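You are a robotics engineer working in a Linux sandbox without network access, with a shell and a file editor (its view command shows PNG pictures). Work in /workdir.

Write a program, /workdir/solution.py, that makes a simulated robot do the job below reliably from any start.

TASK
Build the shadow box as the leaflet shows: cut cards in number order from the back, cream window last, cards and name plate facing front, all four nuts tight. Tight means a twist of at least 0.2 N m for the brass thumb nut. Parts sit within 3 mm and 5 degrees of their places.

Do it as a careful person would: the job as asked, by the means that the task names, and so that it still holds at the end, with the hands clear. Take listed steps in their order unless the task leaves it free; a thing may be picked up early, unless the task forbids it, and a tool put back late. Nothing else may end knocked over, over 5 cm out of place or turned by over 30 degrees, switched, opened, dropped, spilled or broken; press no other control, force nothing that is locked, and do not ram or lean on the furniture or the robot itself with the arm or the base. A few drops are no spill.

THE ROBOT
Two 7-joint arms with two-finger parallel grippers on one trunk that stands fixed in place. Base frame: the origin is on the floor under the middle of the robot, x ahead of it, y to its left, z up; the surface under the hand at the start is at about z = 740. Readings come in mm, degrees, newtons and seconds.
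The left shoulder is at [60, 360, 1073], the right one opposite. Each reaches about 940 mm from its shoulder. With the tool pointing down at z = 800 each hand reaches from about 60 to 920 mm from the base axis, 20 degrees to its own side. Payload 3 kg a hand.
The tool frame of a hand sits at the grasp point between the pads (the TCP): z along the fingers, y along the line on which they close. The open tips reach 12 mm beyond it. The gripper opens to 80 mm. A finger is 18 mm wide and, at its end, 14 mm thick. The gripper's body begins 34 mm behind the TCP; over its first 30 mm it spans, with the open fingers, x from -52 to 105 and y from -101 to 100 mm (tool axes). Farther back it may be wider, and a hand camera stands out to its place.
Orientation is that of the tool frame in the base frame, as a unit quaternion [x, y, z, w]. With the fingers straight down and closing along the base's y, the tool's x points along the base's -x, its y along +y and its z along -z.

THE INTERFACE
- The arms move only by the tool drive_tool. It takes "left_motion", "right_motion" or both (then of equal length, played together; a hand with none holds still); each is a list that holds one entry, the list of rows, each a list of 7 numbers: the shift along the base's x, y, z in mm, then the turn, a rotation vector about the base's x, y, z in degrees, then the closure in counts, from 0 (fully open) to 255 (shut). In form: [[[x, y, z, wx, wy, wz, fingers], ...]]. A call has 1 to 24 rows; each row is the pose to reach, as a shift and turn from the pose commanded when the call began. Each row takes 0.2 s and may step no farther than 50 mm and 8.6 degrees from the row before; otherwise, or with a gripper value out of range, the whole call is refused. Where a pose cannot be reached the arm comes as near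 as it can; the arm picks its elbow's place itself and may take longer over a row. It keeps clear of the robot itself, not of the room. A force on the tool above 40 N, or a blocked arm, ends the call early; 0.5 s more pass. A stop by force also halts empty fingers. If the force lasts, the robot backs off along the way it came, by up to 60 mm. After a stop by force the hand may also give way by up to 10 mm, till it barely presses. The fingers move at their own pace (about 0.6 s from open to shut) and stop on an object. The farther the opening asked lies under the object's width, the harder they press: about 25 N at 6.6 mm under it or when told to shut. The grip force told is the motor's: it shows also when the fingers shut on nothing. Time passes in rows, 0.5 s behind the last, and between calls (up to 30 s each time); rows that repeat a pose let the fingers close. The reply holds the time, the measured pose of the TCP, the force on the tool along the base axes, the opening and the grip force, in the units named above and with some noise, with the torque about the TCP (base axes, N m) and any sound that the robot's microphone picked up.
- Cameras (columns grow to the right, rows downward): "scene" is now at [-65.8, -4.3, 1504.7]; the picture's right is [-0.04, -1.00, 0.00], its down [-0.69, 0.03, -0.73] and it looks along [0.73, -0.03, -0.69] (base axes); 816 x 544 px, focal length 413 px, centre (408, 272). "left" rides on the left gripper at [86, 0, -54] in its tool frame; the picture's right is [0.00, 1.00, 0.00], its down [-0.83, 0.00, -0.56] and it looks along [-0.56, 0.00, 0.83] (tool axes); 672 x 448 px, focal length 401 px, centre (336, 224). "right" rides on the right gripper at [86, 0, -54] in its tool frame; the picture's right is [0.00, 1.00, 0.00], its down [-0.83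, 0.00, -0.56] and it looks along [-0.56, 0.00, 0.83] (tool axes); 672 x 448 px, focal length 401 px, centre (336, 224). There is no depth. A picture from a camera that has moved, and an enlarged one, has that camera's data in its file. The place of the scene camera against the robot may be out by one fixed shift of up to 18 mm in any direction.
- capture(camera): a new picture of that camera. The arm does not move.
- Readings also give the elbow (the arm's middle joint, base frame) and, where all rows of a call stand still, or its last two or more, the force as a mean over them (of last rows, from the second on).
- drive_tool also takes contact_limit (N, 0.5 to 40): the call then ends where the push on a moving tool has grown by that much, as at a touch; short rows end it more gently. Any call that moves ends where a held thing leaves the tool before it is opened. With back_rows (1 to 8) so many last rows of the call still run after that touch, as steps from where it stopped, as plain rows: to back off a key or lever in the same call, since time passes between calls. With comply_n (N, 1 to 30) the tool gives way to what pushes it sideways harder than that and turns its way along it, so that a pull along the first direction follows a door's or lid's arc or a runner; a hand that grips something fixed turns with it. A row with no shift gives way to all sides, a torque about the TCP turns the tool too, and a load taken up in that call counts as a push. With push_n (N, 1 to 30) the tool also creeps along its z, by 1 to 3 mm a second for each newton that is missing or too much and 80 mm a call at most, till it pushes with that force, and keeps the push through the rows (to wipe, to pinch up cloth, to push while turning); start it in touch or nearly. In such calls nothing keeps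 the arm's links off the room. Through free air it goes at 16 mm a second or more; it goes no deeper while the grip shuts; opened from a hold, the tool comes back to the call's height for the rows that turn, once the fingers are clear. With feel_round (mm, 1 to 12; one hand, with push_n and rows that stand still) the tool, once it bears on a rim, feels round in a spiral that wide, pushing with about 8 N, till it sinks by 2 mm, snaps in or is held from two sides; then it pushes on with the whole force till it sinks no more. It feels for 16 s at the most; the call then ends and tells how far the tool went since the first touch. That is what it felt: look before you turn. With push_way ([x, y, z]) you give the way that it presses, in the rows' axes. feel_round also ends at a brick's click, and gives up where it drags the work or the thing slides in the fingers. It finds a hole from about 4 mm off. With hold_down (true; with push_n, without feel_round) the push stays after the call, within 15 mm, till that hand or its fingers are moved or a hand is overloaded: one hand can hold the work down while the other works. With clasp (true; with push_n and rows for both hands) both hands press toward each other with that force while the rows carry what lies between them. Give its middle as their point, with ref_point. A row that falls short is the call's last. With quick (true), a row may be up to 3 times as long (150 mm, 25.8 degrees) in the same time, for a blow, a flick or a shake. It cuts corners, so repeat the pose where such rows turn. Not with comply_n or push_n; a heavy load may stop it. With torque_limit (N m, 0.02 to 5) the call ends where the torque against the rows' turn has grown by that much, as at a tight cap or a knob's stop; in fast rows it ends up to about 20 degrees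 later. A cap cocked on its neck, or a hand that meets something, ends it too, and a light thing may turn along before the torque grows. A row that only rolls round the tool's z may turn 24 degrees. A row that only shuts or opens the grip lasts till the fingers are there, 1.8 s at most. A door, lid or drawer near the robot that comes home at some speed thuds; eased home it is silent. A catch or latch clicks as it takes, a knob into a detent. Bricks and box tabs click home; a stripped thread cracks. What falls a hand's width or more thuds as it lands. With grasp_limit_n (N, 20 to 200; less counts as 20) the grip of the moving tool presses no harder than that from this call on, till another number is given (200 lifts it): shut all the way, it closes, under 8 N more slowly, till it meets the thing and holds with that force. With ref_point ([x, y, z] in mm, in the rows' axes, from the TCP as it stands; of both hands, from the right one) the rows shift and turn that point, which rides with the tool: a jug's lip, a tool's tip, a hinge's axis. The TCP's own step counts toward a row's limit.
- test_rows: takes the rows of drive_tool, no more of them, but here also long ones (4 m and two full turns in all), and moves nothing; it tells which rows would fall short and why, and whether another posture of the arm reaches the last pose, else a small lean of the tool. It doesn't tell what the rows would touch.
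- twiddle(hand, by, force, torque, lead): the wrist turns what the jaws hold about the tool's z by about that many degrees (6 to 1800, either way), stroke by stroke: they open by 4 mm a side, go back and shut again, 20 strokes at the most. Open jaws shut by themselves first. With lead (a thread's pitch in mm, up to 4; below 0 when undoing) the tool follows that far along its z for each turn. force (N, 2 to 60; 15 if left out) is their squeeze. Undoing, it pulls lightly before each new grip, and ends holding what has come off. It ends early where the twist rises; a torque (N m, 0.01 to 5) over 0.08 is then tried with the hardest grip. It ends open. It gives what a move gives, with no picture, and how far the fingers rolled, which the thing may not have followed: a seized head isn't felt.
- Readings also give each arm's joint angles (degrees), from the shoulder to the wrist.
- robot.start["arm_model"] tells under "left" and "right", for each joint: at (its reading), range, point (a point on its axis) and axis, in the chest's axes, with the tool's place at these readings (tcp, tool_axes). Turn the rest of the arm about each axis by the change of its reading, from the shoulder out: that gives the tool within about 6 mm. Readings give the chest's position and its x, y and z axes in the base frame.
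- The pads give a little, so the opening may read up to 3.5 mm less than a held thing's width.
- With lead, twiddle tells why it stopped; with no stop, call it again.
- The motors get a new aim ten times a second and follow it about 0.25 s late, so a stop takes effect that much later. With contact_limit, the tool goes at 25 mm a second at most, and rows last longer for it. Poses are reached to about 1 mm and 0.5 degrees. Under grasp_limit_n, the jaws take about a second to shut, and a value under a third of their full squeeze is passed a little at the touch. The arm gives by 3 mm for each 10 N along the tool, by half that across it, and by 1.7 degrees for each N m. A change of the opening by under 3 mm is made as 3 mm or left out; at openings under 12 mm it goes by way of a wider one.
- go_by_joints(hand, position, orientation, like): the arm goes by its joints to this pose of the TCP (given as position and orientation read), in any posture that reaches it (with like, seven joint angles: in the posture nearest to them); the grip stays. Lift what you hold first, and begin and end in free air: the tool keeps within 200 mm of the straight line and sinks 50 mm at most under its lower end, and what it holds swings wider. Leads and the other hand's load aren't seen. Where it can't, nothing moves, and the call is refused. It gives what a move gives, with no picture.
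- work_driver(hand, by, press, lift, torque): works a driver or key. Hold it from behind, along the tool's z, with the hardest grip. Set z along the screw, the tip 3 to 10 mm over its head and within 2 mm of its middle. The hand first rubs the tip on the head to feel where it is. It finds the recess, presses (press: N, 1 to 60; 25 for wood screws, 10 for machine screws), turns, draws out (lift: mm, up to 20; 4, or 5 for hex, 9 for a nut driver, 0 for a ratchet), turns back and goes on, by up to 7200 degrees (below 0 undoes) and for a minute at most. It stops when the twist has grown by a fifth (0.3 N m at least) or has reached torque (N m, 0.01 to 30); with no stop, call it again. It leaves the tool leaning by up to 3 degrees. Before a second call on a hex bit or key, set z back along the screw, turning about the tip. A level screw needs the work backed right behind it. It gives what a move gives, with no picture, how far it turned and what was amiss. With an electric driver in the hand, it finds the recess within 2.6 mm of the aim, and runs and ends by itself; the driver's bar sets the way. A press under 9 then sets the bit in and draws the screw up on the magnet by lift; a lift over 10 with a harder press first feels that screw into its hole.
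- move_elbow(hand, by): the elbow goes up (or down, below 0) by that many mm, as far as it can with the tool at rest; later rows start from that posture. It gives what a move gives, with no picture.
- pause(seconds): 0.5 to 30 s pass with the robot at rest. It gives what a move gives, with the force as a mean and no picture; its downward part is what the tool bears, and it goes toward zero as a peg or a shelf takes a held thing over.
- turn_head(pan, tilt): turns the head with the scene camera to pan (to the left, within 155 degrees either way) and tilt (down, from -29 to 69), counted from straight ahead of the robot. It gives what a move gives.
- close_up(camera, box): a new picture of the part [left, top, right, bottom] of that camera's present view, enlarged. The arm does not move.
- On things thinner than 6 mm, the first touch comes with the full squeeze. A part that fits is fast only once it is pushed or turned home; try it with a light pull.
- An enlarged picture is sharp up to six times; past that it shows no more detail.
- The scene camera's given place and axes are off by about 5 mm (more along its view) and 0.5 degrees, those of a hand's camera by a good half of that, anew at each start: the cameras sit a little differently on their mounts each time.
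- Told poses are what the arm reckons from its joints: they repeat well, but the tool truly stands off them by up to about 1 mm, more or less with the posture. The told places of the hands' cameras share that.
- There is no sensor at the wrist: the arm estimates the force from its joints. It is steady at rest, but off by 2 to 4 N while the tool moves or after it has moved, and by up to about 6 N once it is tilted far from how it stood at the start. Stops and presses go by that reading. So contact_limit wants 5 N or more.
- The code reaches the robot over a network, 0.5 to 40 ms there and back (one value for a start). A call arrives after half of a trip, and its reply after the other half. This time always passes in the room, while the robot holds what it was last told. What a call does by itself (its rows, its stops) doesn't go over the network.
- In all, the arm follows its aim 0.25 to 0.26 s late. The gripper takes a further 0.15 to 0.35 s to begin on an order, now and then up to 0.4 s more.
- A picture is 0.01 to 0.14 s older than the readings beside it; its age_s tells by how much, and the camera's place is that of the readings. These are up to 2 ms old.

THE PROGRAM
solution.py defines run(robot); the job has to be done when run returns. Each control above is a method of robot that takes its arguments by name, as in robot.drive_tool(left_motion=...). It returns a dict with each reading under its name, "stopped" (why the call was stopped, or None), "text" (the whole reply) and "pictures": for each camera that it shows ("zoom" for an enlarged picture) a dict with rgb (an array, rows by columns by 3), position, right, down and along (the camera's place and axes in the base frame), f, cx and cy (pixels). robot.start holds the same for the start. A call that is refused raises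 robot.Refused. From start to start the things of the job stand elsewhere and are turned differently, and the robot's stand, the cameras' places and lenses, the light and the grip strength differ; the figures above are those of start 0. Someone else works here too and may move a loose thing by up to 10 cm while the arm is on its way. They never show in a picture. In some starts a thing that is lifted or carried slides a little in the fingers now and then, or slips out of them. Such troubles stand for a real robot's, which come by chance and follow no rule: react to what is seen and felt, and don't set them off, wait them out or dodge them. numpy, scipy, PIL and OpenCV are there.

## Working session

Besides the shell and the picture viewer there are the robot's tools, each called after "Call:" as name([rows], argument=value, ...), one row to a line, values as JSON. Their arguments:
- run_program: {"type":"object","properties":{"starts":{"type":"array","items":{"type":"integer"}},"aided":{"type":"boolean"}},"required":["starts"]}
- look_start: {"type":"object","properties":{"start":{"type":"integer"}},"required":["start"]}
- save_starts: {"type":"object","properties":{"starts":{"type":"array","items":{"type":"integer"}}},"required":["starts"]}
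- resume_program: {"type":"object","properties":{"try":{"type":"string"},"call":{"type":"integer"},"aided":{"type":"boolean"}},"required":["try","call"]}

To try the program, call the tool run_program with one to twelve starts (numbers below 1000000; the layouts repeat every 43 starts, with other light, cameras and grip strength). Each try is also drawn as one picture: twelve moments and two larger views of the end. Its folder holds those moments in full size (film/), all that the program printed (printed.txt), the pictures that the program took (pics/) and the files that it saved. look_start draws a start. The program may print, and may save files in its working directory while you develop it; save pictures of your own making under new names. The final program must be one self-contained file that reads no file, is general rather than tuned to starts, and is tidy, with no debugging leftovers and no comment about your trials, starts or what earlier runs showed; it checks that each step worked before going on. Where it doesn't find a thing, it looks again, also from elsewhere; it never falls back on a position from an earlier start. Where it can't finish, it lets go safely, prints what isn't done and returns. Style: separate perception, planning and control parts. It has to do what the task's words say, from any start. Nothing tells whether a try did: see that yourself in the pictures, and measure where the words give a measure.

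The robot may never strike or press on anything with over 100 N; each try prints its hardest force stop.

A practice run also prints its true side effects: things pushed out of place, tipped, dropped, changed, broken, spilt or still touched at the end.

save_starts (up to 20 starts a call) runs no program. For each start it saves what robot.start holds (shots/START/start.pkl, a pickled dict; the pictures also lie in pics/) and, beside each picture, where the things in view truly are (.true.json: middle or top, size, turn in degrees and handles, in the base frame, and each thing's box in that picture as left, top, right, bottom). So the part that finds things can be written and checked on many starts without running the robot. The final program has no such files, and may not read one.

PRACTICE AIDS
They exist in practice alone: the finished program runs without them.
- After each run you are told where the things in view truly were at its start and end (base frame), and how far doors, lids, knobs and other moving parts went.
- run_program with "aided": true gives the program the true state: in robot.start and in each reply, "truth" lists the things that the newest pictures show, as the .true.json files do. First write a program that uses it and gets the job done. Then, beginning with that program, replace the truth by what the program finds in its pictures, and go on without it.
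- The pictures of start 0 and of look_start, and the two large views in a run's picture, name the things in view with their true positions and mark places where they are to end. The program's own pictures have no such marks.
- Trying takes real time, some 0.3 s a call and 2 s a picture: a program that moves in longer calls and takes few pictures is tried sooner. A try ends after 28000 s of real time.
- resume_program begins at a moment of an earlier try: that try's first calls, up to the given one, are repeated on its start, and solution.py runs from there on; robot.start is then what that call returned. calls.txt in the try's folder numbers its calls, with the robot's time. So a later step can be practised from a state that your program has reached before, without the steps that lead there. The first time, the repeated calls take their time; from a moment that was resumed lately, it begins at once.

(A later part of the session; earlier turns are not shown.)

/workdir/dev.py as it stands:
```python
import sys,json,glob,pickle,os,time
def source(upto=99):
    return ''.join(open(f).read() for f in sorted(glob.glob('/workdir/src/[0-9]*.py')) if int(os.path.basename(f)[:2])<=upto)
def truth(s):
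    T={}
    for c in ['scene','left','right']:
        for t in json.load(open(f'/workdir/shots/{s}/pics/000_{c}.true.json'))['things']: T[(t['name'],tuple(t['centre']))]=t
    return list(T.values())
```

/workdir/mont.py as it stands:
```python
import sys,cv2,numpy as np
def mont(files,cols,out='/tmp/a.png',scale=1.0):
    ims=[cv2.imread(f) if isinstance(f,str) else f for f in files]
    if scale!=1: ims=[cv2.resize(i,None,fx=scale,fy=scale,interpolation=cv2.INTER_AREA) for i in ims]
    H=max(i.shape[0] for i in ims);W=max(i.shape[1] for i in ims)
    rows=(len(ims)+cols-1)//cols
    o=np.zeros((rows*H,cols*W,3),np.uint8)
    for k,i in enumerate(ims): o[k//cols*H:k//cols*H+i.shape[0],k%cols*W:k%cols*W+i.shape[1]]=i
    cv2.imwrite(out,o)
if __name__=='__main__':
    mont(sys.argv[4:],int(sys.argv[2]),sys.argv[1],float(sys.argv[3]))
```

```bash
cd /workdir && cat src/60_planning.py src/70_control.py
```

```text
# ======================================================================================
# Planning: grasps, reach and the way of the base
# ======================================================================================

DOWN = twist(pitch=180)
WRIST_BACK, WRIST_OFFSET, ARM_LENGTH = 207.0, 88.0, 710.0
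CLEAR_Z = TABLE_Z + ROD_TOP + 22.0
HAND_CLEAR_Z = CLEAR_Z + 25.0
LOOK_HEIGHT = 45.0
FINGER_THICKNESS = 14.0
THREAD_PITCH = 1.0
THREAD_LENGTH = 6.0

# Twists on a nut, in N m.
SEATED_TWIST, AIMED_TWIST = 0.13, 0.26
TWIST_PER_SQUEEZE, TWIST_PER_STROKE = 0.0082, 0.008


def tool(x=0.0, y=0.0, z=0.0, yaw=0.0, lean=0.0):
    """Fingers down; at yaw 0 the camera faces the robot, and `lean` tips the wrist that way."""
    return twist(x, y, z, yaw=yaw) @ twist(pitch=-lean) @ DOWN


def stretch(hand, pose):
    """The distance from shoulder to wrist that a pose needs."""
    way = apply(pose, (0, 0, -WRIST_BACK)) - hand.shoulder
    along = way @ pose[:3, 2]
    return math.hypot(along, norm(way - along * pose[:3, 2]) - WRIST_OFFSET)


def reachable(hand, *poses):
    return all(stretch(hand, pose) <= ARM_LENGTH for pose in poses)


def clearance(pose, opening, points):
    """How far the nearest of the points is from the gripper in this pose."""
    local = apply(inv(pose), points)
    return min(np.maximum(low - local, local - high).max(axis=1).min()
               for _, (low, high) in gripper_shape(opening).blocks)


@dataclass
class Step:
    """How one part gets from where it is kept to its seat on the base."""

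    part: Thing
    seat: np.ndarray
    grasps: list        # (hand, the hand's pose on the part), the best first
    opening: float      # of the fingers round the part
    width: float        # of the part between the pads
    entry: float        # height over the seat at which the part engages
    leads: list         # the points of the part that engage
    play: tuple         # how far the part may be off in the fingers
    retreat: tuple = (-40.0, 0.0)
    standoff = 0.0      # how far in front of its seat the part comes down
    low_elbow = False
    stiff = False       # may be pressed and wiggled into its seat
    threaded = False
    seating_force = 10.0
    slack = 2.0         # how far short of its way's end a part may stop
    tolerance = 1.6     # height over the seat that still counts as home
    look_back = 0.0     # how far in front of the part the hand's camera looks at it

    def __post_init__(self):
        self.hand = self.grasps[0][0]

    def gate(self, pose):
        """Where the part passes on its way out of storage: above everything, nearer the robot."""
        return raised(upright(pose) @ twist(*self.retreat), CLEAR_Z)

    def pick_poses(self, pose, grasp):
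        level = upright(pose)
        return [level @ grasp, level @ twist(-self.look_back, 0, LOOK_HEIGHT) @ grasp,
                self.gate(pose) @ grasp]

    def place_poses(self, base, grasp):
        seat = base @ self.seat
        return [seat @ grasp, raised(shifted(seat, z=self.entry + 10), CLEAR_Z) @ grasp]

    def choose_grasp(self, bench):
        """The best grasp that reaches both the part and its seat, or None."""
        for hand, grasp in self.grasps:
            if reachable(hand, *self.pick_poses(self.part.pose, grasp),
                         *self.place_poses(bench.base.pose, grasp)):
                return hand, grasp
        return None

    def deliverable(self, bench):
        """Whether the part is in the fingers and its seat within their reach."""
        return self.part.holder is self.hand and reachable(
            self.hand, *self.place_poses(bench.base.pose, inv(self.part.relative)))

    def target(self, bench):
        """The pose that the part is to end in."""
        return bench.base.pose @ self.seat

    def holds(self, opening):
        return self.width - 4 < opening < self.width + 2

    def neighbours(self, bench):
        """The parts that the fingers have to get past."""
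        return []

    def centred(self, grasp):
        """The grasp on the part as it leans, but with the hand untilted."""
        pose = upright(self.part.pose) @ grasp
        pose[:3, 3] = (self.part.pose @ grasp)[:3, 3]
        return pose

    def approach(self, bench, grasp):
        """The pose in which the open fingers come down on the part."""
        return self.centred(grasp)

    def nudge(self, bench, grasp, room):
        return None

    def in_place(self):
        """Whether the part stands straight, with the points that engage where they belong."""
        miss = apply(self.part.relative, self.leads) - apply(self.seat, self.leads)
        return (norm(miss[:, :2], axis=1).max() < 2.5 and miss[:, 2].max() < self.tolerance
                and gap(self.part.relative, self.seat)[1] < 4)

    def way_in(self, target):
        """The part's poses from just over its seat's mouth until it is engaged, and then home."""
        return [shifted(target, z=self.entry + 3), shifted(target, z=self.entry - 5), target]


class RodStep(Step):
    """A part that slides down the rods."""

    stiff = True


class NameStep(Step):
    """The hand leans back from the box, which the wrist allows only with the elbow low."""

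    stiff = True
    standoff = 30.0
    low_elbow = True
    tolerance = 2.4


class NutStep(Step):
    threaded = True
    seating_force = 5.0
    slack = 3.5
    tolerance = 0.9

    def choose_grasp(self, bench):
        """A nut is round, so it counts as turned the way that leaves the gripper most room."""
        nut, (_, grasp) = self.part, self.grasps[0]
        others = bench.outline(*[thing for thing in bench.things if thing is not nut])
        others = others[others[:, 2] > nut.pose[2, 3] + 1]
        poses = [twist(*nut.pose[:3, 3], yaw=yaw) for yaw in sorted(range(-75, 91, 15), key=abs)]
        best = max(poses, key=lambda pose: min(clearance(pose @ grasp, self.opening, others), 2))
        nut.put(nut.holder, inv(nut.holder.pose) @ best, nut.play)
        return super().choose_grasp(bench)

    def way_in(self, target):
        heights = self.entry + 3, self.entry + 1, THREAD_LENGTH - 2
        return [shifted(target, z=height) for height in heights]


class CardStep(Step):
    tolerance = 2.0
    look_back = 28.0

    def target(self, bench):
        """Midway between the sides, which have some play on their rods."""
        pose = super().target(bench)
        grooves = [apply(inv(pose) @ side.pose, (0, -9, SIDE_HEIGHT)) for side in bench.sides]
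        return pose @ twist(y=np.mean(grooves, axis=0)[1])

    def neighbours(self, bench):
        return [card for card in bench.cards if card is not self.part
                and card.holder is self.part.holder and gap(card.pose, self.part.pose)[0] < 30]

    def tops_beside(self, bench, pose):
        """Where other cards' tops cross the fingers' closing line, measured from this card."""
        points = apply(inv(pose), bench.outline(self.part, *self.neighbours(bench)))
        points = points[len(self.part.shape.points):]
        return points[(np.abs(points[:, 0]) < 12) & (points[:, 2] < 12), 1]

    def approach(self, bench, grasp):
        """Midway between this card's tab and the tops in line with it."""
        pose = self.centred(grasp)
        tops = self.tops_beside(bench, pose)
        play, outside = (self.opening - self.width) / 2, self.opening / 2 + FINGER_THICKNESS
        low = max([-play, *tops[tops < 0] + outside])
        high = min([play, *tops[tops > 0] - outside])
        return pose @ twist(y=(low + high) / 2)

    def nudge(self, bench, grasp, room):
        """A fingertip's stroke that tips the nearest card away, if it leaves less than `room`."""
        pose = self.centred(grasp)
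        nearest = min(self.tops_beside(bench, pose), key=abs, default=np.inf)
        if abs(nearest) - self.width / 2 - FINGER_THICKNESS >= room:
            return None
        away = math.copysign(1, nearest)
        start = pose @ twist(y=nearest - away * (self.opening + FINGER_THICKNESS) / 2, z=-9)
        return start, twist(y=9 * away)

    def way_in(self, target):
        """One corner goes in first and is set deep into its groove, which frees the other."""
        corner = twist(y=CARD_EDGE)
        stages = [(-4, -2, 2.5), (3, -2, 2.5), (3, 1, 2.5), (11, 1, 2.5), (15, 0, 0),
                  (self.entry, 0, 0)]
        return [target @ corner @ twist(0, shift, self.entry - depth, roll=-tilt) @ inv(corner)
                for depth, shift, tilt in stages]


def plan_steps(bench, left, right):
    """The leaflet's steps, in its order."""
    steps = []
    for side, seat, hands in zip(bench.sides, BOX_SIDES, ((left, right), (right, left))):
        grasps = [(hand, tool(0, SIDE_MIDDLE, SIDE_HEIGHT - 8, heading(seat), lean))
                  for lean in (0, 6) for hand in hands]
        steps.append(RodStep(side, seat, grasps, 44, 24, ROD_TOP - BASE_TOP,
                             [(62, 0, 0), (-62, 0, 0)], (3, 0.5, 3, 0.4, 2, 0.4),
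                             (-50 * seat[0, 0], 0)))
    for card, seat, (_, tab, _) in zip(bench.cards, BOX_CARDS, CARDS):
        grasps = [(left, tool(0, tab or 0, CARD_SHOULDER + 14, -90))]
        steps.append(CardStep(card, seat, grasps, 12.5, CARD_THICKNESS, SIDE_HEIGHT,
                              [(0, CARD_EDGE, 0), (0, -CARD_EDGE, 0)], (0.6, 4, 4, 2.5, 0.5, 0.5),
                              (0, 40)))
    grasps = [(right, tool(-7.5, 0, NAME_HEIGHT + 3, 0, 24))]
    steps.append(NameStep(bench.name_plate, BOX_NAME, grasps, 80, 70, BASE_TOP - BOX_NAME[2, 3],
                          [(0, 35, 0), (0, -35, 0)], (1, 0.5, 1, 0.5, 0.8, 0.8)))
    grasps = [(right, tool(0, 0, KNOB_TOP - 4, 0, lean)) for lean in (0, 6, 12, 18)]
    steps.append(RodStep(bench.top_plate, BOX_PLATE, grasps, 40, 22, ROD_TOP - BOX_PLATE[2, 3],
                         [(x, y, 0) for x, y in RODS], (1.5, 0.5, 1.5, 0.4, 1.5, 1)))
    for nut, seat in zip(bench.nuts, BOX_NUTS):
        grasps = [(right, tool(0, 0, NUT_HEIGHT + 2.5, 90))]
        steps.append(NutStep(nut, seat, grasps, 38, 25, ROD_TOP - seat[2, 3], [(0, 0, 0)],
                             (0.5, 2, 1.5, 2, 0.3, 0.01), (0, 0)))
    return steps


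def cinch_strokes(squeeze):
    """How many cinching strokes lift a nut from what a grip of that force gives to tight."""
    return max(2, math.ceil((AIMED_TWIST - TWIST_PER_SQUEEZE * squeeze) / TWIST_PER_STROKE))


def towing_distance(rack, steps):
    """How far the rack has to come forward for every card in it to be within reach."""
    for distance in range(0, 150, 5):
        shift = rack.pose @ twist(-distance) @ inv(rack.pose)
        if all(reachable(hand, *step.pick_poses(shift @ step.part.pose, grasp))
               for step in steps if step.part.holder is rack and step.part.name in CARD_NAMES
               for hand, grasp in step.grasps):
            break
    return distance


# The open fingers in the rack's empty pocket, to pull it, and before its front, to push it.
RACK_PULL = tool(-18.5, -117.3, 28.7, 90, 25)
RACK_PUSH = tool(-149.0, -22.0, 27.0, 0, 24)
RACK_PLAY = 6.0


def gap_mouth(bench):
    """The middle between the front corners of the rack and of the tray, which face each other."""
    corners = np.array([apply(bench.rack.pose, (-133, -137, 0)),
                        apply(bench.tray.pose, (-180, 109, 0))])
    return corners[:, 0].min(), corners[:, 1].mean()


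def work_place(bench, steps):
    """Where the base is built up: facing the robot, in the gap, as far out as the hands reach."""
    front, middle = gap_mouth(bench)
    towing = towing_distance(bench.rack, steps)
    x = min(front - (towing + 85 if towing else 45), 560)
    while x > 440 and not all(
            any(reachable(hand, *step.place_poses(twist(x + 8, middle, TABLE_Z), grasp))
                for hand, grasp in step.grasps) for step in steps):
        x -= 10
    return twist(x, middle, TABLE_Z)


def base_route(bench, goal):
    """Poses that take the base out of the gap, turn it where there is room, and end at `goal`."""
    pose, stops = bench.base.pose, []
    yaw = heading(pose)
    if abs(yaw) > 25:
        front, middle = gap_mouth(bench)
        turning_place = twist(min(front - 100, goal[0, 3]), middle, TABLE_Z)
        if gap(upright(pose), turning_place)[0] > 25:
            yaw = 90 * round(yaw / 90)
            stops.append(turning_place @ twist(yaw=yaw))
        stops += [turning_place @ twist(yaw=yaw * share) for share in (0.5, 0)]
    route = []
    for stop in stops + [goal]:
        distance, angle = gap(pose, stop)
        route += between(pose, stop, count=max(1, math.ceil(distance / 14), math.ceil(angle / 4)))
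        pose = stop
    return route


def rod_grasps(left, right, route, loaded):
    """The two hands' poses on the base that carry it farthest, and how many poses that is."""
    best = {}, 0
    height = ROD_TOP + 2 if loaded else ROD_TOP - 10
    for rods in itertools.permutations(np.array(RODS), 2):
        yaw = math.degrees(math.atan2(*(rods[0] - rods[1])[::-1]))
        grasps = {left: tool(*rods[0], height, yaw - 180, 15),
                  right: tool(*rods[1], height, yaw, 15)}
        count = len(list(itertools.takewhile(
            lambda pose: (pose @ grasps[left] - pose @ grasps[right])[1, 3] > 110
            and all(reachable(hand, pose @ grasp) for hand, grasp in grasps.items()), route)))
        if count > best[1]:
            best = grasps, count
    return best


# ======================================================================================
# Control: moving the arms and the fingers
# ======================================================================================

ROW_LIMIT = 24
FAST, SLOW = 42.0, 15.0
ROLL_STEP = 23.0
LOW_ELBOW, HIGH_ELBOW = 40.0, 280.0
REST_POSTURE = [-10.0, -31.0, -14.0, 160.0, -9.0, 51.0, -17.0]
FULL_OPENING = 80.0
SHUT = 255


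class Setback(Exception):
    """Something went wrong that a new attempt may mend."""


class Hand(Body):
    """An arm's newest readings, and the pose (`aim`) and closure it was last told."""

    def __init__(self, name, start):
        super().__init__(Shape(), np.eye(4))
        self.name = name
        self.outward = 1.0 if name == "left" else -1.0
        self.shoulder = start["chest position"] + np.dot(start["arm_model"][name]["point"][0],
                                                         start["chest axes"])
        self.roll_range = start["arm_model"][name]["range"][-1]
        self.closure = 0
        self.read(start)
        self.aim = self.pose

    def read(self, reply):
        if f"{self.name}_position" not in reply:
            return
        self.pose = twist(*reply[f"{self.name}_position"])
        self.pose[:3, :3] = Rotation.from_quat(reply[f"{self.name}_orientation"]).as_matrix()
        self.opening = reply[f"{self.name}_gripper_width"]
        self.squeeze = reply[f"{self.name}_gripper_force"]
        self.force = np.array(reply[f"{self.name}_ft_force"])
        self.elbow = np.array(reply[f"{self.name}_elbow"])
        self.joints = np.array(reply[f"{self.name}_joint angles"])
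        self.roll = self.joints[-1]

    def blocks(self):
        """Boxes round the gripper and the forearm."""
        shape = gripper_shape(self.opening)
        way = apply(self.pose, (0, 0, -WRIST_BACK)) - self.elbow
        forearm = twist(*self.elbow)
        forearm[:3, :3] = Rotation.align_vectors([way], [(1, 0, 0)])[0].as_matrix()
        shape.include(Shape().solid((0, norm(way)), (-75, 75), (-75, 75)), inv(self.pose) @ forearm)
        return [(self.pose @ frame, bounds) for frame, bounds in shape.blocks]


class Arms:
    def __init__(self, robot):
        self.robot = robot
        self.hands = self.left, self.right = [Hand(name, robot.start) for name in ("left", "right")]

    def call(self, control, **arguments):
        try:
            reply = getattr(self.robot, control)(**arguments)
        except self.robot.Refused as refusal:
            raise Setback(f"{control} was refused: {refusal}") from refusal
        for hand in self.hands:
            hand.read(reply)
        return reply

    def follow(self, paths, lag=5.0, **options):
        """Drives hands along equally long lists of poses; gives why it stopped, or None.

        A hand may end `lag` mm off its aim.
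        """
        for first in range(0, max(map(len, paths.values())), ROW_LIMIT):
            motions = {}
            for hand, path in paths.items():
                rows = [[*map(float, pose[:3, 3] - hand.aim[:3, 3]),
                         *map(float, untwist(pose @ inv(hand.aim))[3:]), hand.closure]
                        for pose in path[first:first + ROW_LIMIT]]
                motions[f"{hand.name}_motion"] = [rows]
            stopped = self.call("drive_tool", **motions, **options)["stopped"]
            for hand, path in paths.items():
                hand.aim = path[:first + ROW_LIMIT][-1]
                distance, angle = gap(hand.aim, hand.pose)
                if distance > lag or angle > lag / 2:
                    stopped = stopped or f"the {hand.name} hand fell short"
            if stopped:
                for hand in paths:
                    hand.aim = hand.pose
                return stopped
        return None

    def move(self, hand, *poses, step=FAST):
        """A move through free air, by way of the given poses."""
        path, start = [], hand.aim
        for pose in poses:
            if max(gap(start, pose)) > 0.01:
                path += between(start, pose, step) + [pose]
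            start = pose
        stopped = self.follow({hand: path or [start]})
        if stopped:
            raise Setback(stopped)

    def move_both(self, poses, step=FAST, **options):
        count = max(len(between(hand.aim, pose, step)) for hand, pose in poses.items())
        stopped = self.follow({hand: between(hand.aim, pose, count=count) + [pose]
                               for hand, pose in poses.items()}, **options)
        if stopped:
            raise Setback(stopped)

    def travel(self, hand, height, *poses):
        """Up to `height`, across to above the first pose, and on through the poses."""
        self.move(hand, raised(hand.aim, height), raised(poses[0], height), *poses)
        hand.aim = between(hand.aim, hand.pose, count=2)[0]

    def feel(self, hand, poses, force):
        """A slow move down that ends at a lasting touch; gives the height that is left."""
        path = [pose for a, b in zip([hand.aim] + poses, poses) for pose in between(a, b, 5.0)]
        free, height = hand.force[2], np.inf
        while path and self.follow({hand: path}, contact_limit=force):
            if hand.force[2] - free > 0.6 * force or hand.pose[2, 3] > height - 1:
                break
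            height = hand.pose[2, 3]
            path = [pose for pose in path if pose[2, 3] < height - 0.5]
        return hand.pose[2, 3] - poses[-1][2, 3]

    def feel_round(self, hand):
        """Presses down lightly in a small spiral, so that a part that has caught slips on."""
        still = [[[0, 0, 0, 0, 0, 0, hand.closure]] * 2]
        self.call("drive_tool", **{f"{hand.name}_motion": still}, push_n=10, push_way=[0, 0, -1],
                  feel_round=2)
        hand.aim = hand.pose

    def set_elbow(self, hand, height):
        """Swings the elbow toward that height over the wrist."""
        rise = apply(hand.pose, (0, 0, -WRIST_BACK))[2] + height - hand.elbow[2]
        if abs(rise) > 20:
            self.call("move_elbow", hand=hand.name, by=float(rise))
            hand.aim = hand.pose

    def unwind(self, hand):
        """Brings a parked arm whose joints have drifted back to its posture of rest."""
        if np.abs(hand.joints - REST_POSTURE).max() < 35:
            return
        try:
            self.call("go_by_joints", hand=hand.name, position=hand.aim[:3, 3].tolist(),
                      orientation=Rotation.from_matrix(hand.aim[:3, :3]).as_quat().tolist(),
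                      like=REST_POSTURE)
        except Setback:
            self.set_elbow(hand, HIGH_ELBOW)
        hand.aim = hand.pose

    def roll(self, hand, angle, closures=None):
        """Turns the hand clockwise about its own axis, with the closures in turn, row by row."""
        count = max(1, math.ceil(abs(angle) / ROLL_STEP))
        closures = itertools.cycle(closures or [hand.closure])
        rows = [[0, 0, 0, *map(float, hand.aim[:3, 2] * angle * (i + 1) / count), next(closures)]
                for i in range(count)]
        stopped = self.call("drive_tool", **{f"{hand.name}_motion": [rows]})["stopped"]
        hand.aim = hand.pose if stopped else hand.aim @ twist(yaw=angle)

    def cinch(self, hand, opening):
        """A long stroke in which the turning fingers keep shutting on a nut.

        At each touch they press harder than in a steady grip, and so turn it a little further.
        """
        self.roll(hand, hand.roll_range[0] + 25 - hand.roll)
        self.set_opening(hand, opening)
        self.roll(hand, 12 * ROLL_STEP, [SHUT, hand.closure])
        self.grip({hand: opening})

    def twiddle(self, hand, angle, opening):
        """Runs a nut down and leaves the fingers open; gives the turn made and why it stopped."""
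        reply = self.call("twiddle", hand=hand.name, by=min(angle, 1800), lead=THREAD_PITCH,
                          torque=SEATED_TWIST)
        hand.aim = hand.pose
        self.set_opening(hand, opening)
        return abs(reply["fingers rolled"]), reply["stopped"]

    def set_opening(self, hand, opening):
        """The fingers go to this opening during the next move."""
        hand.closure = int(round(SHUT * (1 - opening / FULL_OPENING)))

    def grip(self, openings):
        """Opens or shuts the fingers, and waits until they are at rest."""
        for hand, opening in openings.items():
            self.set_opening(hand, opening)
        before = None
        for _ in range(4):
            self.follow({hand: [hand.aim] for hand in openings})
            now = np.array([hand.opening for hand in openings])
            if before is not None and np.abs(now - before).max() < 0.5:
                return
            before = now
```

```bash
cd /workdir && cat build.py && cp -r src src_wip && cp src_old2/* src/ && python3 build.py && python3 lint.py && python3 lint.py -u; wc -l solution.py; tail -15 solution.py; cp src_wip/* src/; rm -r src_wip
```

```text
"""python3 build.py [script]: writes solution.py; with a script, a development build."""
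import sys
from dev import source
text=source()
if len(sys.argv)>1:
    text+='\n'+open('/workdir/harness.py').read()+'\n'+open(sys.argv[1]).read()
open('/workdir/solution.py','w').write(text)
compile(text,'solution.py','exec')
undefined: set()
unused local between whole
unused local search tangents
unused local search line
unused local fit reach
unused local matched_share tolerance
unused local support body
unused local support scene
unused local snap width
unused local identify_cards rack
unused local identify_cards seat
unused local load fixture
unused local assembly leaning
unused local outline self
unused local discover cameras
unused local genexpr view
unused local neighbours self
unused local neighbours bench
unused local approach bench
unused local nudge self
unused local nudge bench
unused local nudge grasp
unused local nudge room
unused local way_in target
unused local target self
unused local neighbours self
unused local way_in target
unused local way_in corner
unused local plan_steps hands
unused local move_both count
unused local set_opening self
unused local make_way_for hand
unused local insert miss
undefined: set()
unused: {'wrap', 'support', '_', 'run'}
unused methods: []
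1867 solution.py
            self.put_back(step)
        self.park(*self.arms.hands)


def run(robot):
    builder = Builder(robot)
    try:
        builder.build()
        print("The shadow box is built.")
    except Setback as setback:
        print(f"Stopped: {setback}. Not done: {', '.join(builder.to_do)}.")
        try:
            builder.give_up()
        except Setback as trouble:
            print(f"The hands could not be taken away: {trouble}.")
```

Call:
run_program(starts=[100,117])

```text
start 100: the program ran to its end; ended at 1465 s after 580 calls; force stops 0; side effects: none; picture: runs/046_start100/film.png
truly, at the start (base frame, mm): shadow box base middle [664.0, -85.0, 814.0], turned -7.0 degrees; grooved side middle [715.0, 72.0, 808.0], turned 90.0 degrees; grooved side middle [714.0, -465.0, 814.0], turned -89.0 degrees; blue cut card middle [787.0, 187.0, 807.0], turned -90.0 degrees; yellow cut card middle [622.0, 187.0, 807.0], turned -90.0 degrees; purple cut card middle [717.0, 187.0, 807.0], turned -90.0 degrees; teal cut card middle [835.0, 187.0, 807.0], turned -90.0 degrees; beige cut card middle [670.0, 187.0, 807.0], turned -90.0 degrees; brown cut card middle [764.0, 187.0, 807.0], turned -90.0 degrees; red cut card middle [599.0, 187.0, 807.0], turned -90.0 degrees; white cut card middle [693.0, 187.0, 807.0], turned -90.0 degrees; pink cut card middle [811.0, 187.0, 807.0], turned -90.0 degrees; green cut card middle [646.0, 187.0, 808.0], turned -90.0 degrees; cream window card middle [740.0, 187.0, 808.0], turned -90.0 degrees; clear top plate middle [759.0, -333.0, 784.0], turned -89.0 degrees; brass name plate middle [606.0, -336.0, 769.0], turned -89.0 degrees
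truly, at the end (base frame, mm): shadow box base middle [477.0, -92.0, 814.0], turned -91.0 degrees; grooved side middle [487.0, -8.0, 818.0], turned 88.0 degrees; grooved side middle [483.0, -176.0, 818.0], turned -91.0 degrees; blue cut card middle [540.0, -94.0, 817.0], turned -91.0 degrees; yellow cut card middle [529.0, -94.0, 817.0], turned -91.0 degrees; purple cut card middle [518.0, -94.0, 817.0], turned -91.0 degrees; teal cut card middle [507.0, -93.0, 817.0], turned -91.0 degrees; beige cut card middle [496.0, -93.0, 817.0], turned -91.0 degrees; brown cut card middle [485.0, -93.0, 817.0], turned -91.0 degrees; red cut card middle [474.0, -92.0, 817.0], turned -91.0 degrees; white cut card middle [463.0, -91.0, 817.0], turned -91.0 degrees; pink cut card middle [452.0, -92.0, 817.0], turned -91.0 degrees; green cut card middle [441.0, -92.0, 817.0], turned -91.0 degrees; cream window card middle [430.0, -92.0, 817.0], turned -91.0 degrees; clear top plate middle [486.0, -93.0, 888.0], turned -91.0 degrees; brass name plate middle [401.0, -90.0, 766.0], turned -91.0 degrees
Trying again: the nut 1 is not home.
Trying again: the nut 1 is not in its place.
The shadow box is built.

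start 117: the program ran to its end; ended at 1454 s after 557 calls; force stops 0; side effects: none; picture: runs/046_start117/film.png
truly, at the start (base frame, mm): shadow box base middle [757.0, -200.0, 814.0], turned -92.0 degrees; grooved side middle [765.0, -28.0, 808.0], turned 90.0 degrees; grooved side middle [765.0, -569.0, 814.0], turned -90.0 degrees; blue cut card middle [837.0, 87.0, 807.0], turned -90.0 degrees; yellow cut card middle [672.0, 87.0, 807.0], turned -90.0 degrees; purple cut card middle [767.0, 87.0, 807.0], turned -90.0 degrees; teal cut card middle [885.0, 87.0, 807.0], turned -90.0 degrees; beige cut card middle [720.0, 87.0, 807.0], turned -90.0 degrees; brown cut card middle [814.0, 87.0, 807.0], turned -90.0 degrees; red cut card middle [649.0, 87.0, 807.0], turned -90.0 degrees; white cut card middle [743.0, 87.0, 807.0], turned -90.0 degrees; pink cut card middle [861.0, 87.0, 807.0], turned -90.0 degrees; green cut card middle [696.0, 87.0, 808.0], turned -90.0 degrees; cream window card middle [790.0, 87.0, 808.0], turned -90.0 degrees; clear top plate middle [813.0, -438.0, 784.0], turned -90.0 degrees; brass name plate middle [660.0, -438.0, 769.0], turned -90.0 degrees
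truly, at the end (base frame, mm): shadow box base middle [467.0, -190.0, 814.0], turned -89.0 degrees; grooved side middle [474.0, -105.0, 818.0], turned 91.0 degrees; grooved side middle [475.0, -274.0, 818.0], turned -89.0 degrees; blue cut card middle [530.0, -189.0, 817.0], turned -89.0 degrees; yellow cut card middle [519.0, -189.0, 817.0], turned -89.0 degrees; purple cut card middle [508.0, -189.0, 817.0], turned -89.0 degrees; teal cut card middle [496.0, -189.0, 817.0], turned -90.0 degrees; beige cut card middle [486.0, -190.0, 817.0], turned -89.0 degrees; brown cut card middle [475.0, -191.0, 817.0], turned -89.0 degrees; red cut card middle [464.0, -191.0, 817.0], turned -89.0 degrees; white cut card middle [452.0, -190.0, 817.0], turned -89.0 degrees; pink cut card middle [442.0, -190.0, 817.0], turned -89.0 degrees; green cut card middle [430.0, -191.0, 817.0], turned -89.0 degrees; cream window card middle [420.0, -192.0, 817.0], turned -89.0 degrees; clear top plate middle [475.0, -189.0, 888.0], turned -89.0 degrees; brass name plate middle [391.0, -190.0, 766.0], turned -89.0 degrees
Trying again: the right hand fell short.
The shadow box is built.
```

```bash
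cd /workdir && ls runs/046_start100 runs/046_start100/film && cat runs/046_start100/printed.txt | tail; cat t_h1.py; cat off.py; cat harness.py
```

```text
runs/046_start100:
calls.txt
film
film.png
pics
printed.txt
solution.py

runs/046_start100/film:
00_0s.png
01_36s.png
02_88s.png
03_135s.png
04_190s.png
05_267s.png
06_418s.png
07_579s.png
08_853s.png
09_1035s.png
10_1254s.png
11_1465s.png
Trying again: the nut 1 is not home.
Trying again: the nut 1 is not in its place.
The shadow box is built.
from off import *
import glob,time
from mont import mont
np.set_printoptions(precision=1,suppress=True)
ims=[]
for s in (0,5,9,15,20,25,27,36):
  for i in (0,1):
    b=builder(s); d=f'runs/045_start{s}'; D=pickle.load(open(f'{d}/drop{i}.pkl','rb'))
    views=[loadview(b,f'{d}/v/{t}.pkl') for t in D['views']]; part=b.steps[i].part
    t=min([t for t in D['truth'] if 'side' in t['name'] and (t['centre'][1]>b.bench.base.pose[1,3])==(i==0)],key=lambda t:0)
    scene=[x for x in b.bench.things if x is not part and not x.lost]; t0=time.time()
    V=ColourVolume(views,IVORY,np.array(t['centre'])+(40,-30,0),scene); t1=time.time()
    box=V.fill((75,12,56)); t2=time.time(); res=[]
    for flip in (twist(),twist(yaw=180),twist(roll=180),twist(pitch=180)):
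        body=Body(part.shape,box@flip@twist(0,3,-56),(5,5,5,4,4,4))
        sh,=fit(views,[body],scene,(),(6,4,2.5,1.5,0.9,0.6)); res.append((sh,body))
    res.sort(key=lambda r:-r[0]); body=res[0][1]
    c=apply(body.pose,(0,-3,56))
    print(s,i,t['centre'],t['yaw'],t['tilt'],'box',box[:3,3]-t['centre'],'fit',c-t['centre'],'tilt',round(np.degrees(np.arccos(body.pose[2,2]))),'head',round(heading(body.pose)),[round(float(r[0]),2) for r in res],f'{t1-t0:.0f}s {t2-t1:.0f}s {time.time()-t2:.0f}s',flush=True)
"""offline helpers: load a saved view with its state"""
import pickle,cv2,numpy as np
from dev import source
exec(source()); exec(open('/workdir/harness.py').read())
class Fake:
    Refused=Exception
    start=pickle.load(open('/workdir/shots/26/start.pkl','rb'))
def builder(s=26):
    f=Fake(); f.start=pickle.load(open(f'/workdir/shots/{s}/start.pkl','rb')); return Builder(f)
def loadview(b,path,setstate=True):
    d=pickle.load(open(path,'rb'))
    if setstate: restore(b,d['state'])
    pic=dict(d['picture']); pic['rgb']=cv2.imdecode(pic['rgb'],1)
    v=View(pic,b.cameras.mounts[d['camera']],(0.4,0.4,0.4,0.04,0.04,0.04),d['blocks']); v.tag=path.split('/')[-1][:-4]
    if d['camera']!='scene':
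        h=getattr(b.arms,d['camera']); v.hand=h
        v.told[:3,3]+=d['state']['hands'][h.name][2][:3,3]-(v.told@inv(b.cameras.on_hand.setdefault(h,inv(d['state']['hands'][h.name][2])@v.told)))[:3,3]
    return v
# ---- development harness ----
import pickle, time, os, sys, json, traceback
np.set_printoptions(suppress=True, linewidth=200, precision=2)
class Proxy:
    def __init__(s, robot, count=0):
        s.r=robot; s.start=robot.start; s.Refused=robot.Refused; s.count=count; s.last=robot.start; s.verbose=False
    drop=None
    def dropping(s,k):
        """practice only: lets go of the held thing after s.drop[1] mm of carrying"""
        hand,left,width=s.drop; key=hand+'_motion'
        if key not in k or k[key][0][0][6]!=255: return None
        rows=[list(x) for x in k[key][0]]; at=np.zeros(3)
        for i,row in enumerate(rows):
            left-=norm(row[:3]-at); at=np.array(row[:3])
            if left<=0: break
        else: s.drop=hand,left,width; return None
        s.drop=None; rows=rows[:i+3]
        for row in rows[max(0,i-1):]: row[6]=max(0,int(255*(1-(width+9)/80)))
        s.r.drive_tool(**{key:[rows]}); r=s.r.drive_tool(**{key:[[[0,0,0,0,0,0,255]]]}); s.count+=1
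        r=dict(r); r['stopped']='the held thing left the tool (practice)'; return r
    def __getattr__(s, name):
        def call(**k):
            r=s.dropping(k) if name=='drive_tool' and s.drop else None
            if r is None: r=getattr(s.r,name)(**k)
            s.count+=1
            if 'left_position' in r: s.last=r
            for h in ('left','right'):
                q=r.get(h+'_joint angles')
                if q and name in('drive_tool','move_elbow') and (h+'_motion' in k or k.get('hand')==h) and (name=='move_elbow' or q[6]>110 or q[6]<-200 or q[5]<12 or abs(q[4])>150): log('POSTURE',name,h,q,r[h+'_elbow'],r[h+'_position'])
            if r.get('stopped'): log('STOPPED',name,r['stopped'][:110],r.get('left_position'),r.get('right_position'))
            extra=[l for l in r['text'].split('\n') if not any(w in l for w in ('_position','orientation','_ft_','moment','gripper','chest','head pan','mean force','joint','elbow','time:'))]
            if name not in('capture','close_up') and (extra and (s.verbose or any(w in r['text'].lower() for w in ('sound','thud','reach','click','crack')) or name!='drive_tool')): log(name,extra)
            return r
        return call
P=None; VIEWS=[0]
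def log(*a): print(f"[{P.count} t={P.last['time']:.0f}]" if P else '',*a,flush=True)
def draw(view,bodies,scene=(),k=1.0):
    im=cv2.resize(view.image.astype(np.uint8)[:,:,::-1].copy(),None,fx=k,fy=k,interpolation=cv2.INTER_CUBIC)
    for b in bodies:
        o=Outline(view,b,list(bodies)+list(scene)).search(1.0)
        for p,m in zip(o.pixels,o.matched()):
            cv2.circle(im,tuple((((p+.5)*k-.5)*16).astype(int)),14,(0,255,0) if m else (0,0,255),-1,cv2.LINE_AA,4)
    return im
def wrap_all():
    os.makedirs('v',exist_ok=True); os.makedirs('o',exist_ok=True)
    _v=Cameras._view
    def view(self,picture,camera):
        v=_v(self,picture,camera); v.tag=f'{P.count:04d}_{camera}'
        pickle.dump(dict(picture={k:(x if k!='rgb' else cv2.imencode('.png',x)[1]) for k,x in picture.items()},camera=camera,blocks=v.blocks,state=state(B)),open(f'v/{v.tag}.pkl','wb'))
        return v
    Cameras._view=view
    _t=Bench.track
    def track(self,fixture,views,*a):
        before=fixture.pose; t=time.time(); r=_t(self,fixture,views,*a)
        log('track',fixture.name,a,[v.tag for v in views],round(r,2),untwist(fixture.pose)[[0,1,5]],'moved',untwist(inv(before)@fixture.pose)[[0,1,5]],f'{time.time()-t:.1f}s')
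        if r<0.7:
            b,o=self.assembly(fixture)
            for v in views: cv2.imwrite(f'o/{v.tag}_t.jpg',draw(v,[b],o))
        return r
    Bench.track=track
    _m=Bench.measure
    def measure(self,things,views,*a,**k):
        self.predict(); before=[t.pose for t in things]; r=_m(self,things,views,*a,**k)
        log('measure',[v.tag for v in views],'sway',*[untwist(v.sway.pose)[:3] for v in views[:2]])
        for t,b,x in zip(things,before,r): print('      ',t.name,round(x,2),untwist(inv(b)@t.pose))
        for v in views: cv2.imwrite(f'o/{v.tag}_m.jpg',draw(v,things,self.things))
        return r
    Bench.measure=measure
    _c=Bench.calibrate
    def calibrate(self,a,b,c):
        t=time.time(); r=_c(self,a,b,c); print('      pads',[round(support([v],x),2) for v,x in c],'sways',*[untwist(v.sway.pose)[:3] for v in b]); log('calibrate',r,f'{time.time()-t:.1f}s')
        for c,m in B.cameras.mounts.items(): print('      ',c,untwist(m.pose))
        for f in self.fixtures: print('      ',f.name,untwist(f.pose))
        print('      ',[c.name.split()[0] for c in sorted(self.cards,key=lambda c:c.seat[0,3])])
        return r
    Bench.calibrate=calibrate
    def logged(cls,name,show):
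        f=getattr(cls,name)
        def g(self,*a,**k):
            r=f(self,*a,**k); log(name,show(self,r,*a,**k)); return r
        setattr(cls,name,g)
    logged(Arms,'feel',lambda s,r,h,p,f:f'limit {f} left {r:.1f} force {h.force} at {h.pose[:3,3]}')
    logged(Bench,'search_seat',lambda s,r,n,*a:f'{n.name} {r:.2f} {untwist(n.relative)}')
    logged(Arms,'feel_round',lambda s,r,h:f'force {h.force} at {h.pose[:3,3]}')
    logged(Arms,'twiddle',lambda s,r,h,*a:f'{a} {r} force {h.force} at {h.pose[:3,3]} roll {h.roll}')
    logged(Arms,'cinch',lambda s,r,h,*a:f'at {h.pose[:3,3]} roll {h.roll}')
    logged(Bench,'search_nut',lambda s,r,n,*a:f'{n.name} {r:.2f} {untwist(n.relative)}')
    _g=Arms.grip
    def grip(self,o):
        _g(self,o)
        if min(o.values())==0: log('grip',[(h.opening,P.last[h.name+'_gripper_force']) for h in o])
    Arms.grip=grip
    _p=Builder.persist
    def persist(self,action,*a):
        name=action.__name__+''.join(f'{self.steps.index(x)}' for x in a); log('=====',name,*[x.part.name for x in a])
        _p(self,action,*a); mark(name)
    Builder.persist=persist
    _b=Builder.back_off
    def back_off(self):
        log('SETBACK',sys.exc_info()[1]); 
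        if B.cameras.wide is not None: B.cameras._capture('scene')
        _b(self)
    Builder.back_off=back_off
Step.__eq__=object.__eq__
def state(b):
    return dict(stores={t.name:t.store[1] for t in b.bench.things},lost={t.name:t.lost for t in b.bench.things},shand=[s.hand.name for s in b.steps],
        things={t.name:(getattr(t.holder,'name','table'),t.seat,t.play,t.relative) for t in b.bench.things},mounts={c:m.pose for c,m in b.cameras.mounts.items()},
        hands={h.name:(h.aim,h.closure,h.pose,h.opening) for h in b.arms.hands},count=P.count,on_hand={h.name:p for h,p in b.cameras.on_hand.items()},
        wide=None if b.cameras.wide is None else (b.cameras.wide.told,b.cameras.wide.focal,b.cameras.wide.centre),
        extra={k:v for k,v in vars(b).items() if k not in('arms','cameras','bench','steps') and isinstance(v,(int,float,bool,np.ndarray,type(None)))})
def restore(b,s):
    names={t.name:t for t in b.bench.things}; names.update({h.name:h for h in b.arms.hands}); names['table']=TABLE
    for h in b.arms.hands: h.aim,h.closure,h.pose,h.opening=s['hands'][h.name]
    for t in b.bench.things: h,seat,play,*rel=s['things'][t.name]; t.put(names[h],seat,play); t.relative=(rel+[seat])[0]; t.predict()
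    for c,m in b.cameras.mounts.items(): m.pose=s['mounts'][c]
    b.cameras.on_hand.update({names[h]:p for h,p in s.get('on_hand',{}).items()})
    if s['wide']:
        w=View(dict(rgb=np.zeros((544,816,3)),f=1,cx=0,cy=0,right=[1,0,0],down=[0,1,0],along=[0,0,1],position=[0,0,0]),b.cameras.mounts['scene'],None,[])
        w.told,w.focal,w.centre=s['wide']; b.cameras.wide=w
    vars(b).update(s['extra'])
    for f in b.bench.fixtures: f.play=ON_TABLE
    if 'stores' in s:
        for t in b.bench.things: t.store=t.store[0],s['stores'][t.name],t.store[2]; t.lost=s['lost'][t.name]
        for st,h in zip(b.steps,s['shand']): st.hand=names[h]
def mark(name):
    pickle.dump(state(B),open(f'mark_{name}.pkl','wb')); log('MARK',name)
def begin(robot,resume=None):
    global P,B
    P=Proxy(robot); B=Builder(P); wrap_all()
    if resume:
        s=pickle.load(open('/workdir/runs/'+resume,'rb')); P.count=s['count']; restore(B,s)
    return B
def truth(*words):
    r=P.capture(camera='scene')
    for t in r.get('truth',[]):
        if any(w in t['name'] for w in words): print('   truth',t['name'],t['centre'],t['yaw'],t['tilt'],t.get('foot_top_z'))

def plan_drops(shares):
    """shares: {step number: share of the carry after which the part is let go}"""
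    _l=Builder.lift
    def lift(self,step,grasp):
        i=self.steps.index(step)
        if i in shares:
            level,_,gate=step.pick_poses(step.part.pose,grasp); end=step.place_poses(self.bench.base.pose,grasp)[1]
            total=gap(level,gate)[0]+gap(gate,end)[0]; d=max(30,shares.pop(i)*total)
            P.drop=step.hand.name,d,step.width; log('will drop',step.part.name,'after',round(d),'of',round(total))
        return _l(self,step,grasp)
    Builder.lift=lift
def seeded(robot): return np.random.default_rng(int(abs(robot.start['right_position'][0]*1000+robot.start['pictures']['scene']['f']*7777))%100000)
```

View /workdir/runs/046_start100/film.png

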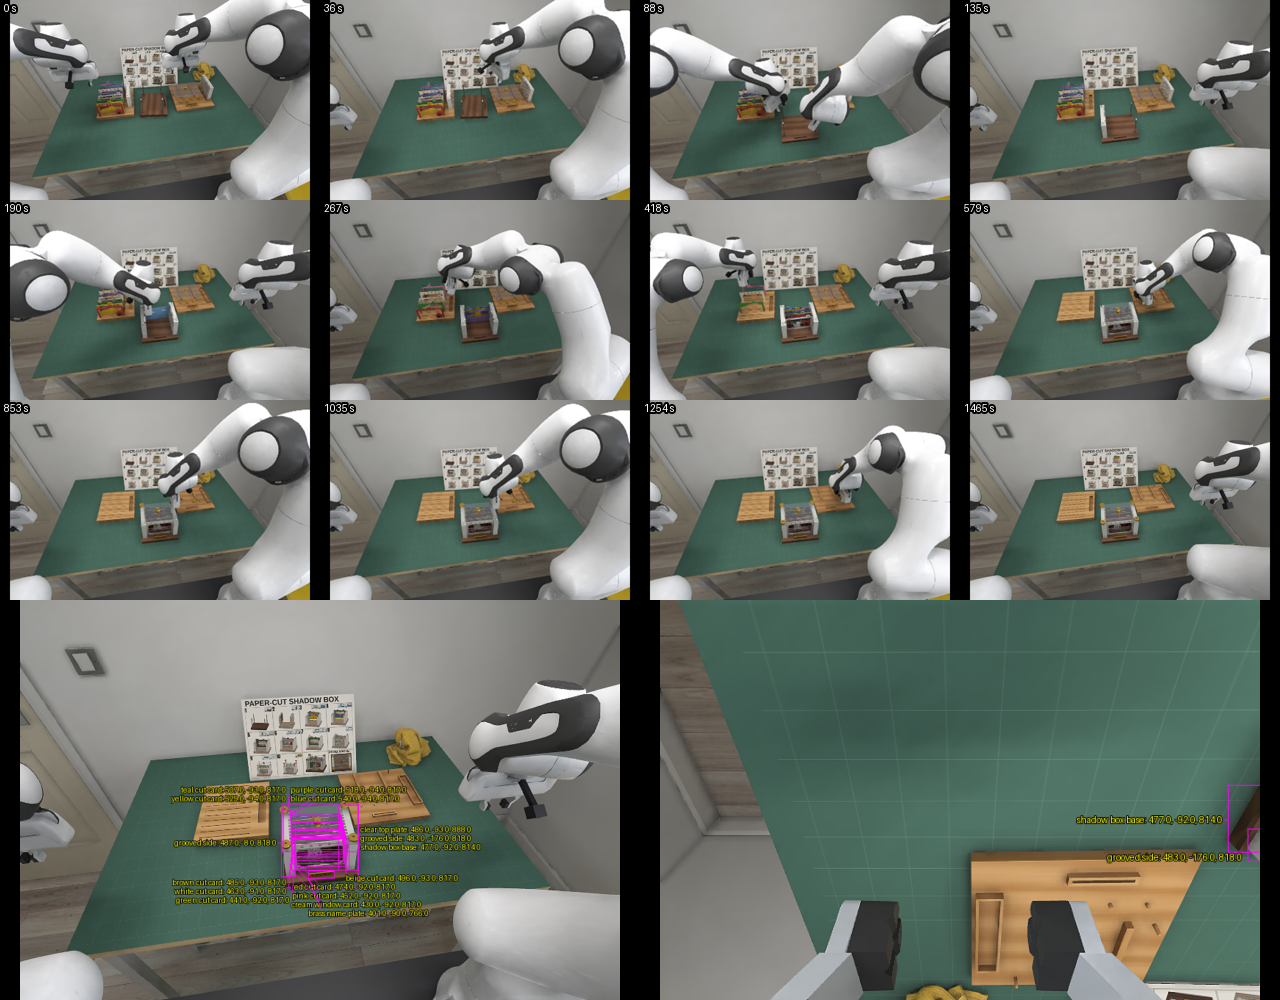

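```bash
cd /workdir && ls -la --time-style=full-iso runs/046_start100/film.png runs/046_start117/film.png; head -c 600 runs/046_start100/calls.txt; echo; grep -n "twiddle" runs/046_start100/calls.txt | cut -c1-260; ls runs/046_start100/pics | tail -60 | tr '\n' ' '
```

```text
-rw-r--r-- 1 agent agent 1317680 1970-01-01 00:00:00.000000000 +0000 runs/046_start100/film.png
-rw-r--r-- 1 agent agent 1350048 1970-01-01 00:00:00.000000000 +0000 runs/046_start117/film.png
1 1.3 s drive_tool
2 2.0 s drive_tool
3 4.3 s drive_tool
4 6.8 s drive_tool
5 7.8 s turn_head
6 8.8 s pause
7 8.8 s capture
8 10.2 s close_up
9 10.2 s close_up
10 10.2 s close_up
11 16.7 s drive_tool
12 16.7 s capture
13 19.6 s drive_tool
14 19.6 s capture
15 22.7 s drive_tool
16 22.7 s capture
17 25.8 s drive_tool
18 25.8 s capture
19 31.2 s drive_tool
20 33.0 s go_by_joints
21 36.3 s drive_tool
22 36.3 s capture
23 39.2 s drive_tool
24 39.2 s capture
25 42.3 s drive_tool
26 42.3 s capture
27 45.4 s drive_tool
28 45.4 s capture
29 50.8 s drive_tool
30 67.2 s close_up
31 72.2 s drive_tool
32 7
403:403 657.7 s twiddle
405:405 721.9 s twiddle
407:407 748.9 s twiddle
444:444 810.0 s twiddle
479:479 918.9 s twiddle
481:481 982.9 s twiddle
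483:483 1017.3 s twiddle
518:518 1124.4 s twiddle
520:520 1189.9 s twiddle
522:522 1228.0 s twiddle
557:557 1337.4 s twiddle
559:559 1402.7 s twiddle
561:561 1439.5 s twiddle
472_zoom.json 472_zoom.png 473_right.json 473_right.png 477_zoom.json 477_zoom.png 479_right.json 479_right.png 481_right.json 481_right.png 484_zoom.json 484_zoom.png 485_right.json 485_right.png 505_zoom.json 505_zoom.png 506_right.json 506_right.png 508_zoom.json 508_zoom.png 509_right.json 509_right.png 518_zoom.json 518_zoom.png 519_right.json 519_right.png 548_zoom.json 548_zoom.png 549_right.json 549_right.png 551_zoom.json 551_zoom.png 552_right.json 552_right.png 561_zoom.json 561_zoom.png 562_right.json 562_right.png 589_zoom.json 589_zoom.png 590_right.json 590_right.png 592_zoom.json 592_zoom.png 593_right.json 593_right.png 603_zoom.json 603_zoom.png 604_right.json 604_right.png 631_zoom.json 631_zoom.png 632_right.json 632_right.png 633_zoom.json 633_zoom.png 635_zoom.json 635_zoom.png 636_zoom.json 636_zoom.png 
```

```bash
cd /workdir && sed -n 392,475p runs/046_start100/calls.txt | tr '\n' ';'; cd runs/046_start100/pics; python3 ../../../mont.py /tmp/a.png 3 0.6 472_zoom.png 473_right.png 477_zoom.png 479_right.png 481_right.png 484_zoom.png 485_right.png 505_zoom.png 506_right.png 636_zoom.png
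```

```text
392 584.4 s drive_tool;393 585.9 s drive_tool;394 588.5 s drive_tool;395 588.5 s close_up;396 588.6 s capture;397 590.0 s drive_tool;398 590.9 s drive_tool;399 592.1 s drive_tool;400 592.8 s drive_tool;401 593.5 s drive_tool;402 594.2 s drive_tool;403 657.7 s twiddle;404 658.6 s drive_tool;405 721.9 s twiddle;406 722.8 s drive_tool;407 748.9 s twiddle;408 749.8 s drive_tool;409 752.5 s drive_tool;410 755.9 s drive_tool;411 756.6 s drive_tool;412 757.3 s drive_tool;413 760.3 s drive_tool;414 763.8 s drive_tool;415 764.5 s drive_tool;416 765.2 s drive_tool;417 766.9 s drive_tool;418 767.6 s drive_tool;419 768.3 s drive_tool;420 769.6 s drive_tool;421 769.6 s close_up;422 769.6 s capture;423 770.9 s drive_tool;424 771.6 s drive_tool;425 773.6 s drive_tool;426 773.6 s close_up;427 773.6 s capture;428 774.9 s drive_tool;429 775.6 s drive_tool;430 779.0 s drive_tool;431 779.0 s close_up;432 783.1 s drive_tool;433 783.1 s capture;434 786.2 s drive_tool;435 786.2 s capture;436 789.4 s drive_tool;437 793.4 s drive_tool;438 793.4 s close_up;439 793.4 s capture;440 795.0 s drive_tool;441 796.5 s drive_tool;442 797.6 s drive_tool;443 798.4 s drive_tool;444 810.0 s twiddle;445 811.5 s drive_tool;446 813.4 s drive_tool;447 816.8 s drive_tool;448 817.5 s drive_tool;449 818.2 s drive_tool;450 821.1 s drive_tool;451 824.6 s drive_tool;452 825.3 s drive_tool;453 826.0 s drive_tool;454 827.9 s drive_tool;455 828.6 s drive_tool;456 829.4 s drive_tool;457 830.9 s drive_tool;458 830.9 s close_up;459 830.9 s capture;460 834.7 s drive_tool;461 834.8 s close_up;462 834.8 s capture;463 836.3 s drive_tool;464 837.8 s drive_tool;465 838.9 s drive_tool;466 839.6 s drive_tool;467 840.3 s drive_tool;468 842.0 s drive_tool;469 844.3 s drive_tool;470 846.4 s drive_tool;471 846.4 s close_up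;472 846.5 s capture;473 848.1 s drive_tool;474 849.1 s drive_tool;475 850.3 s drive_tool;
```

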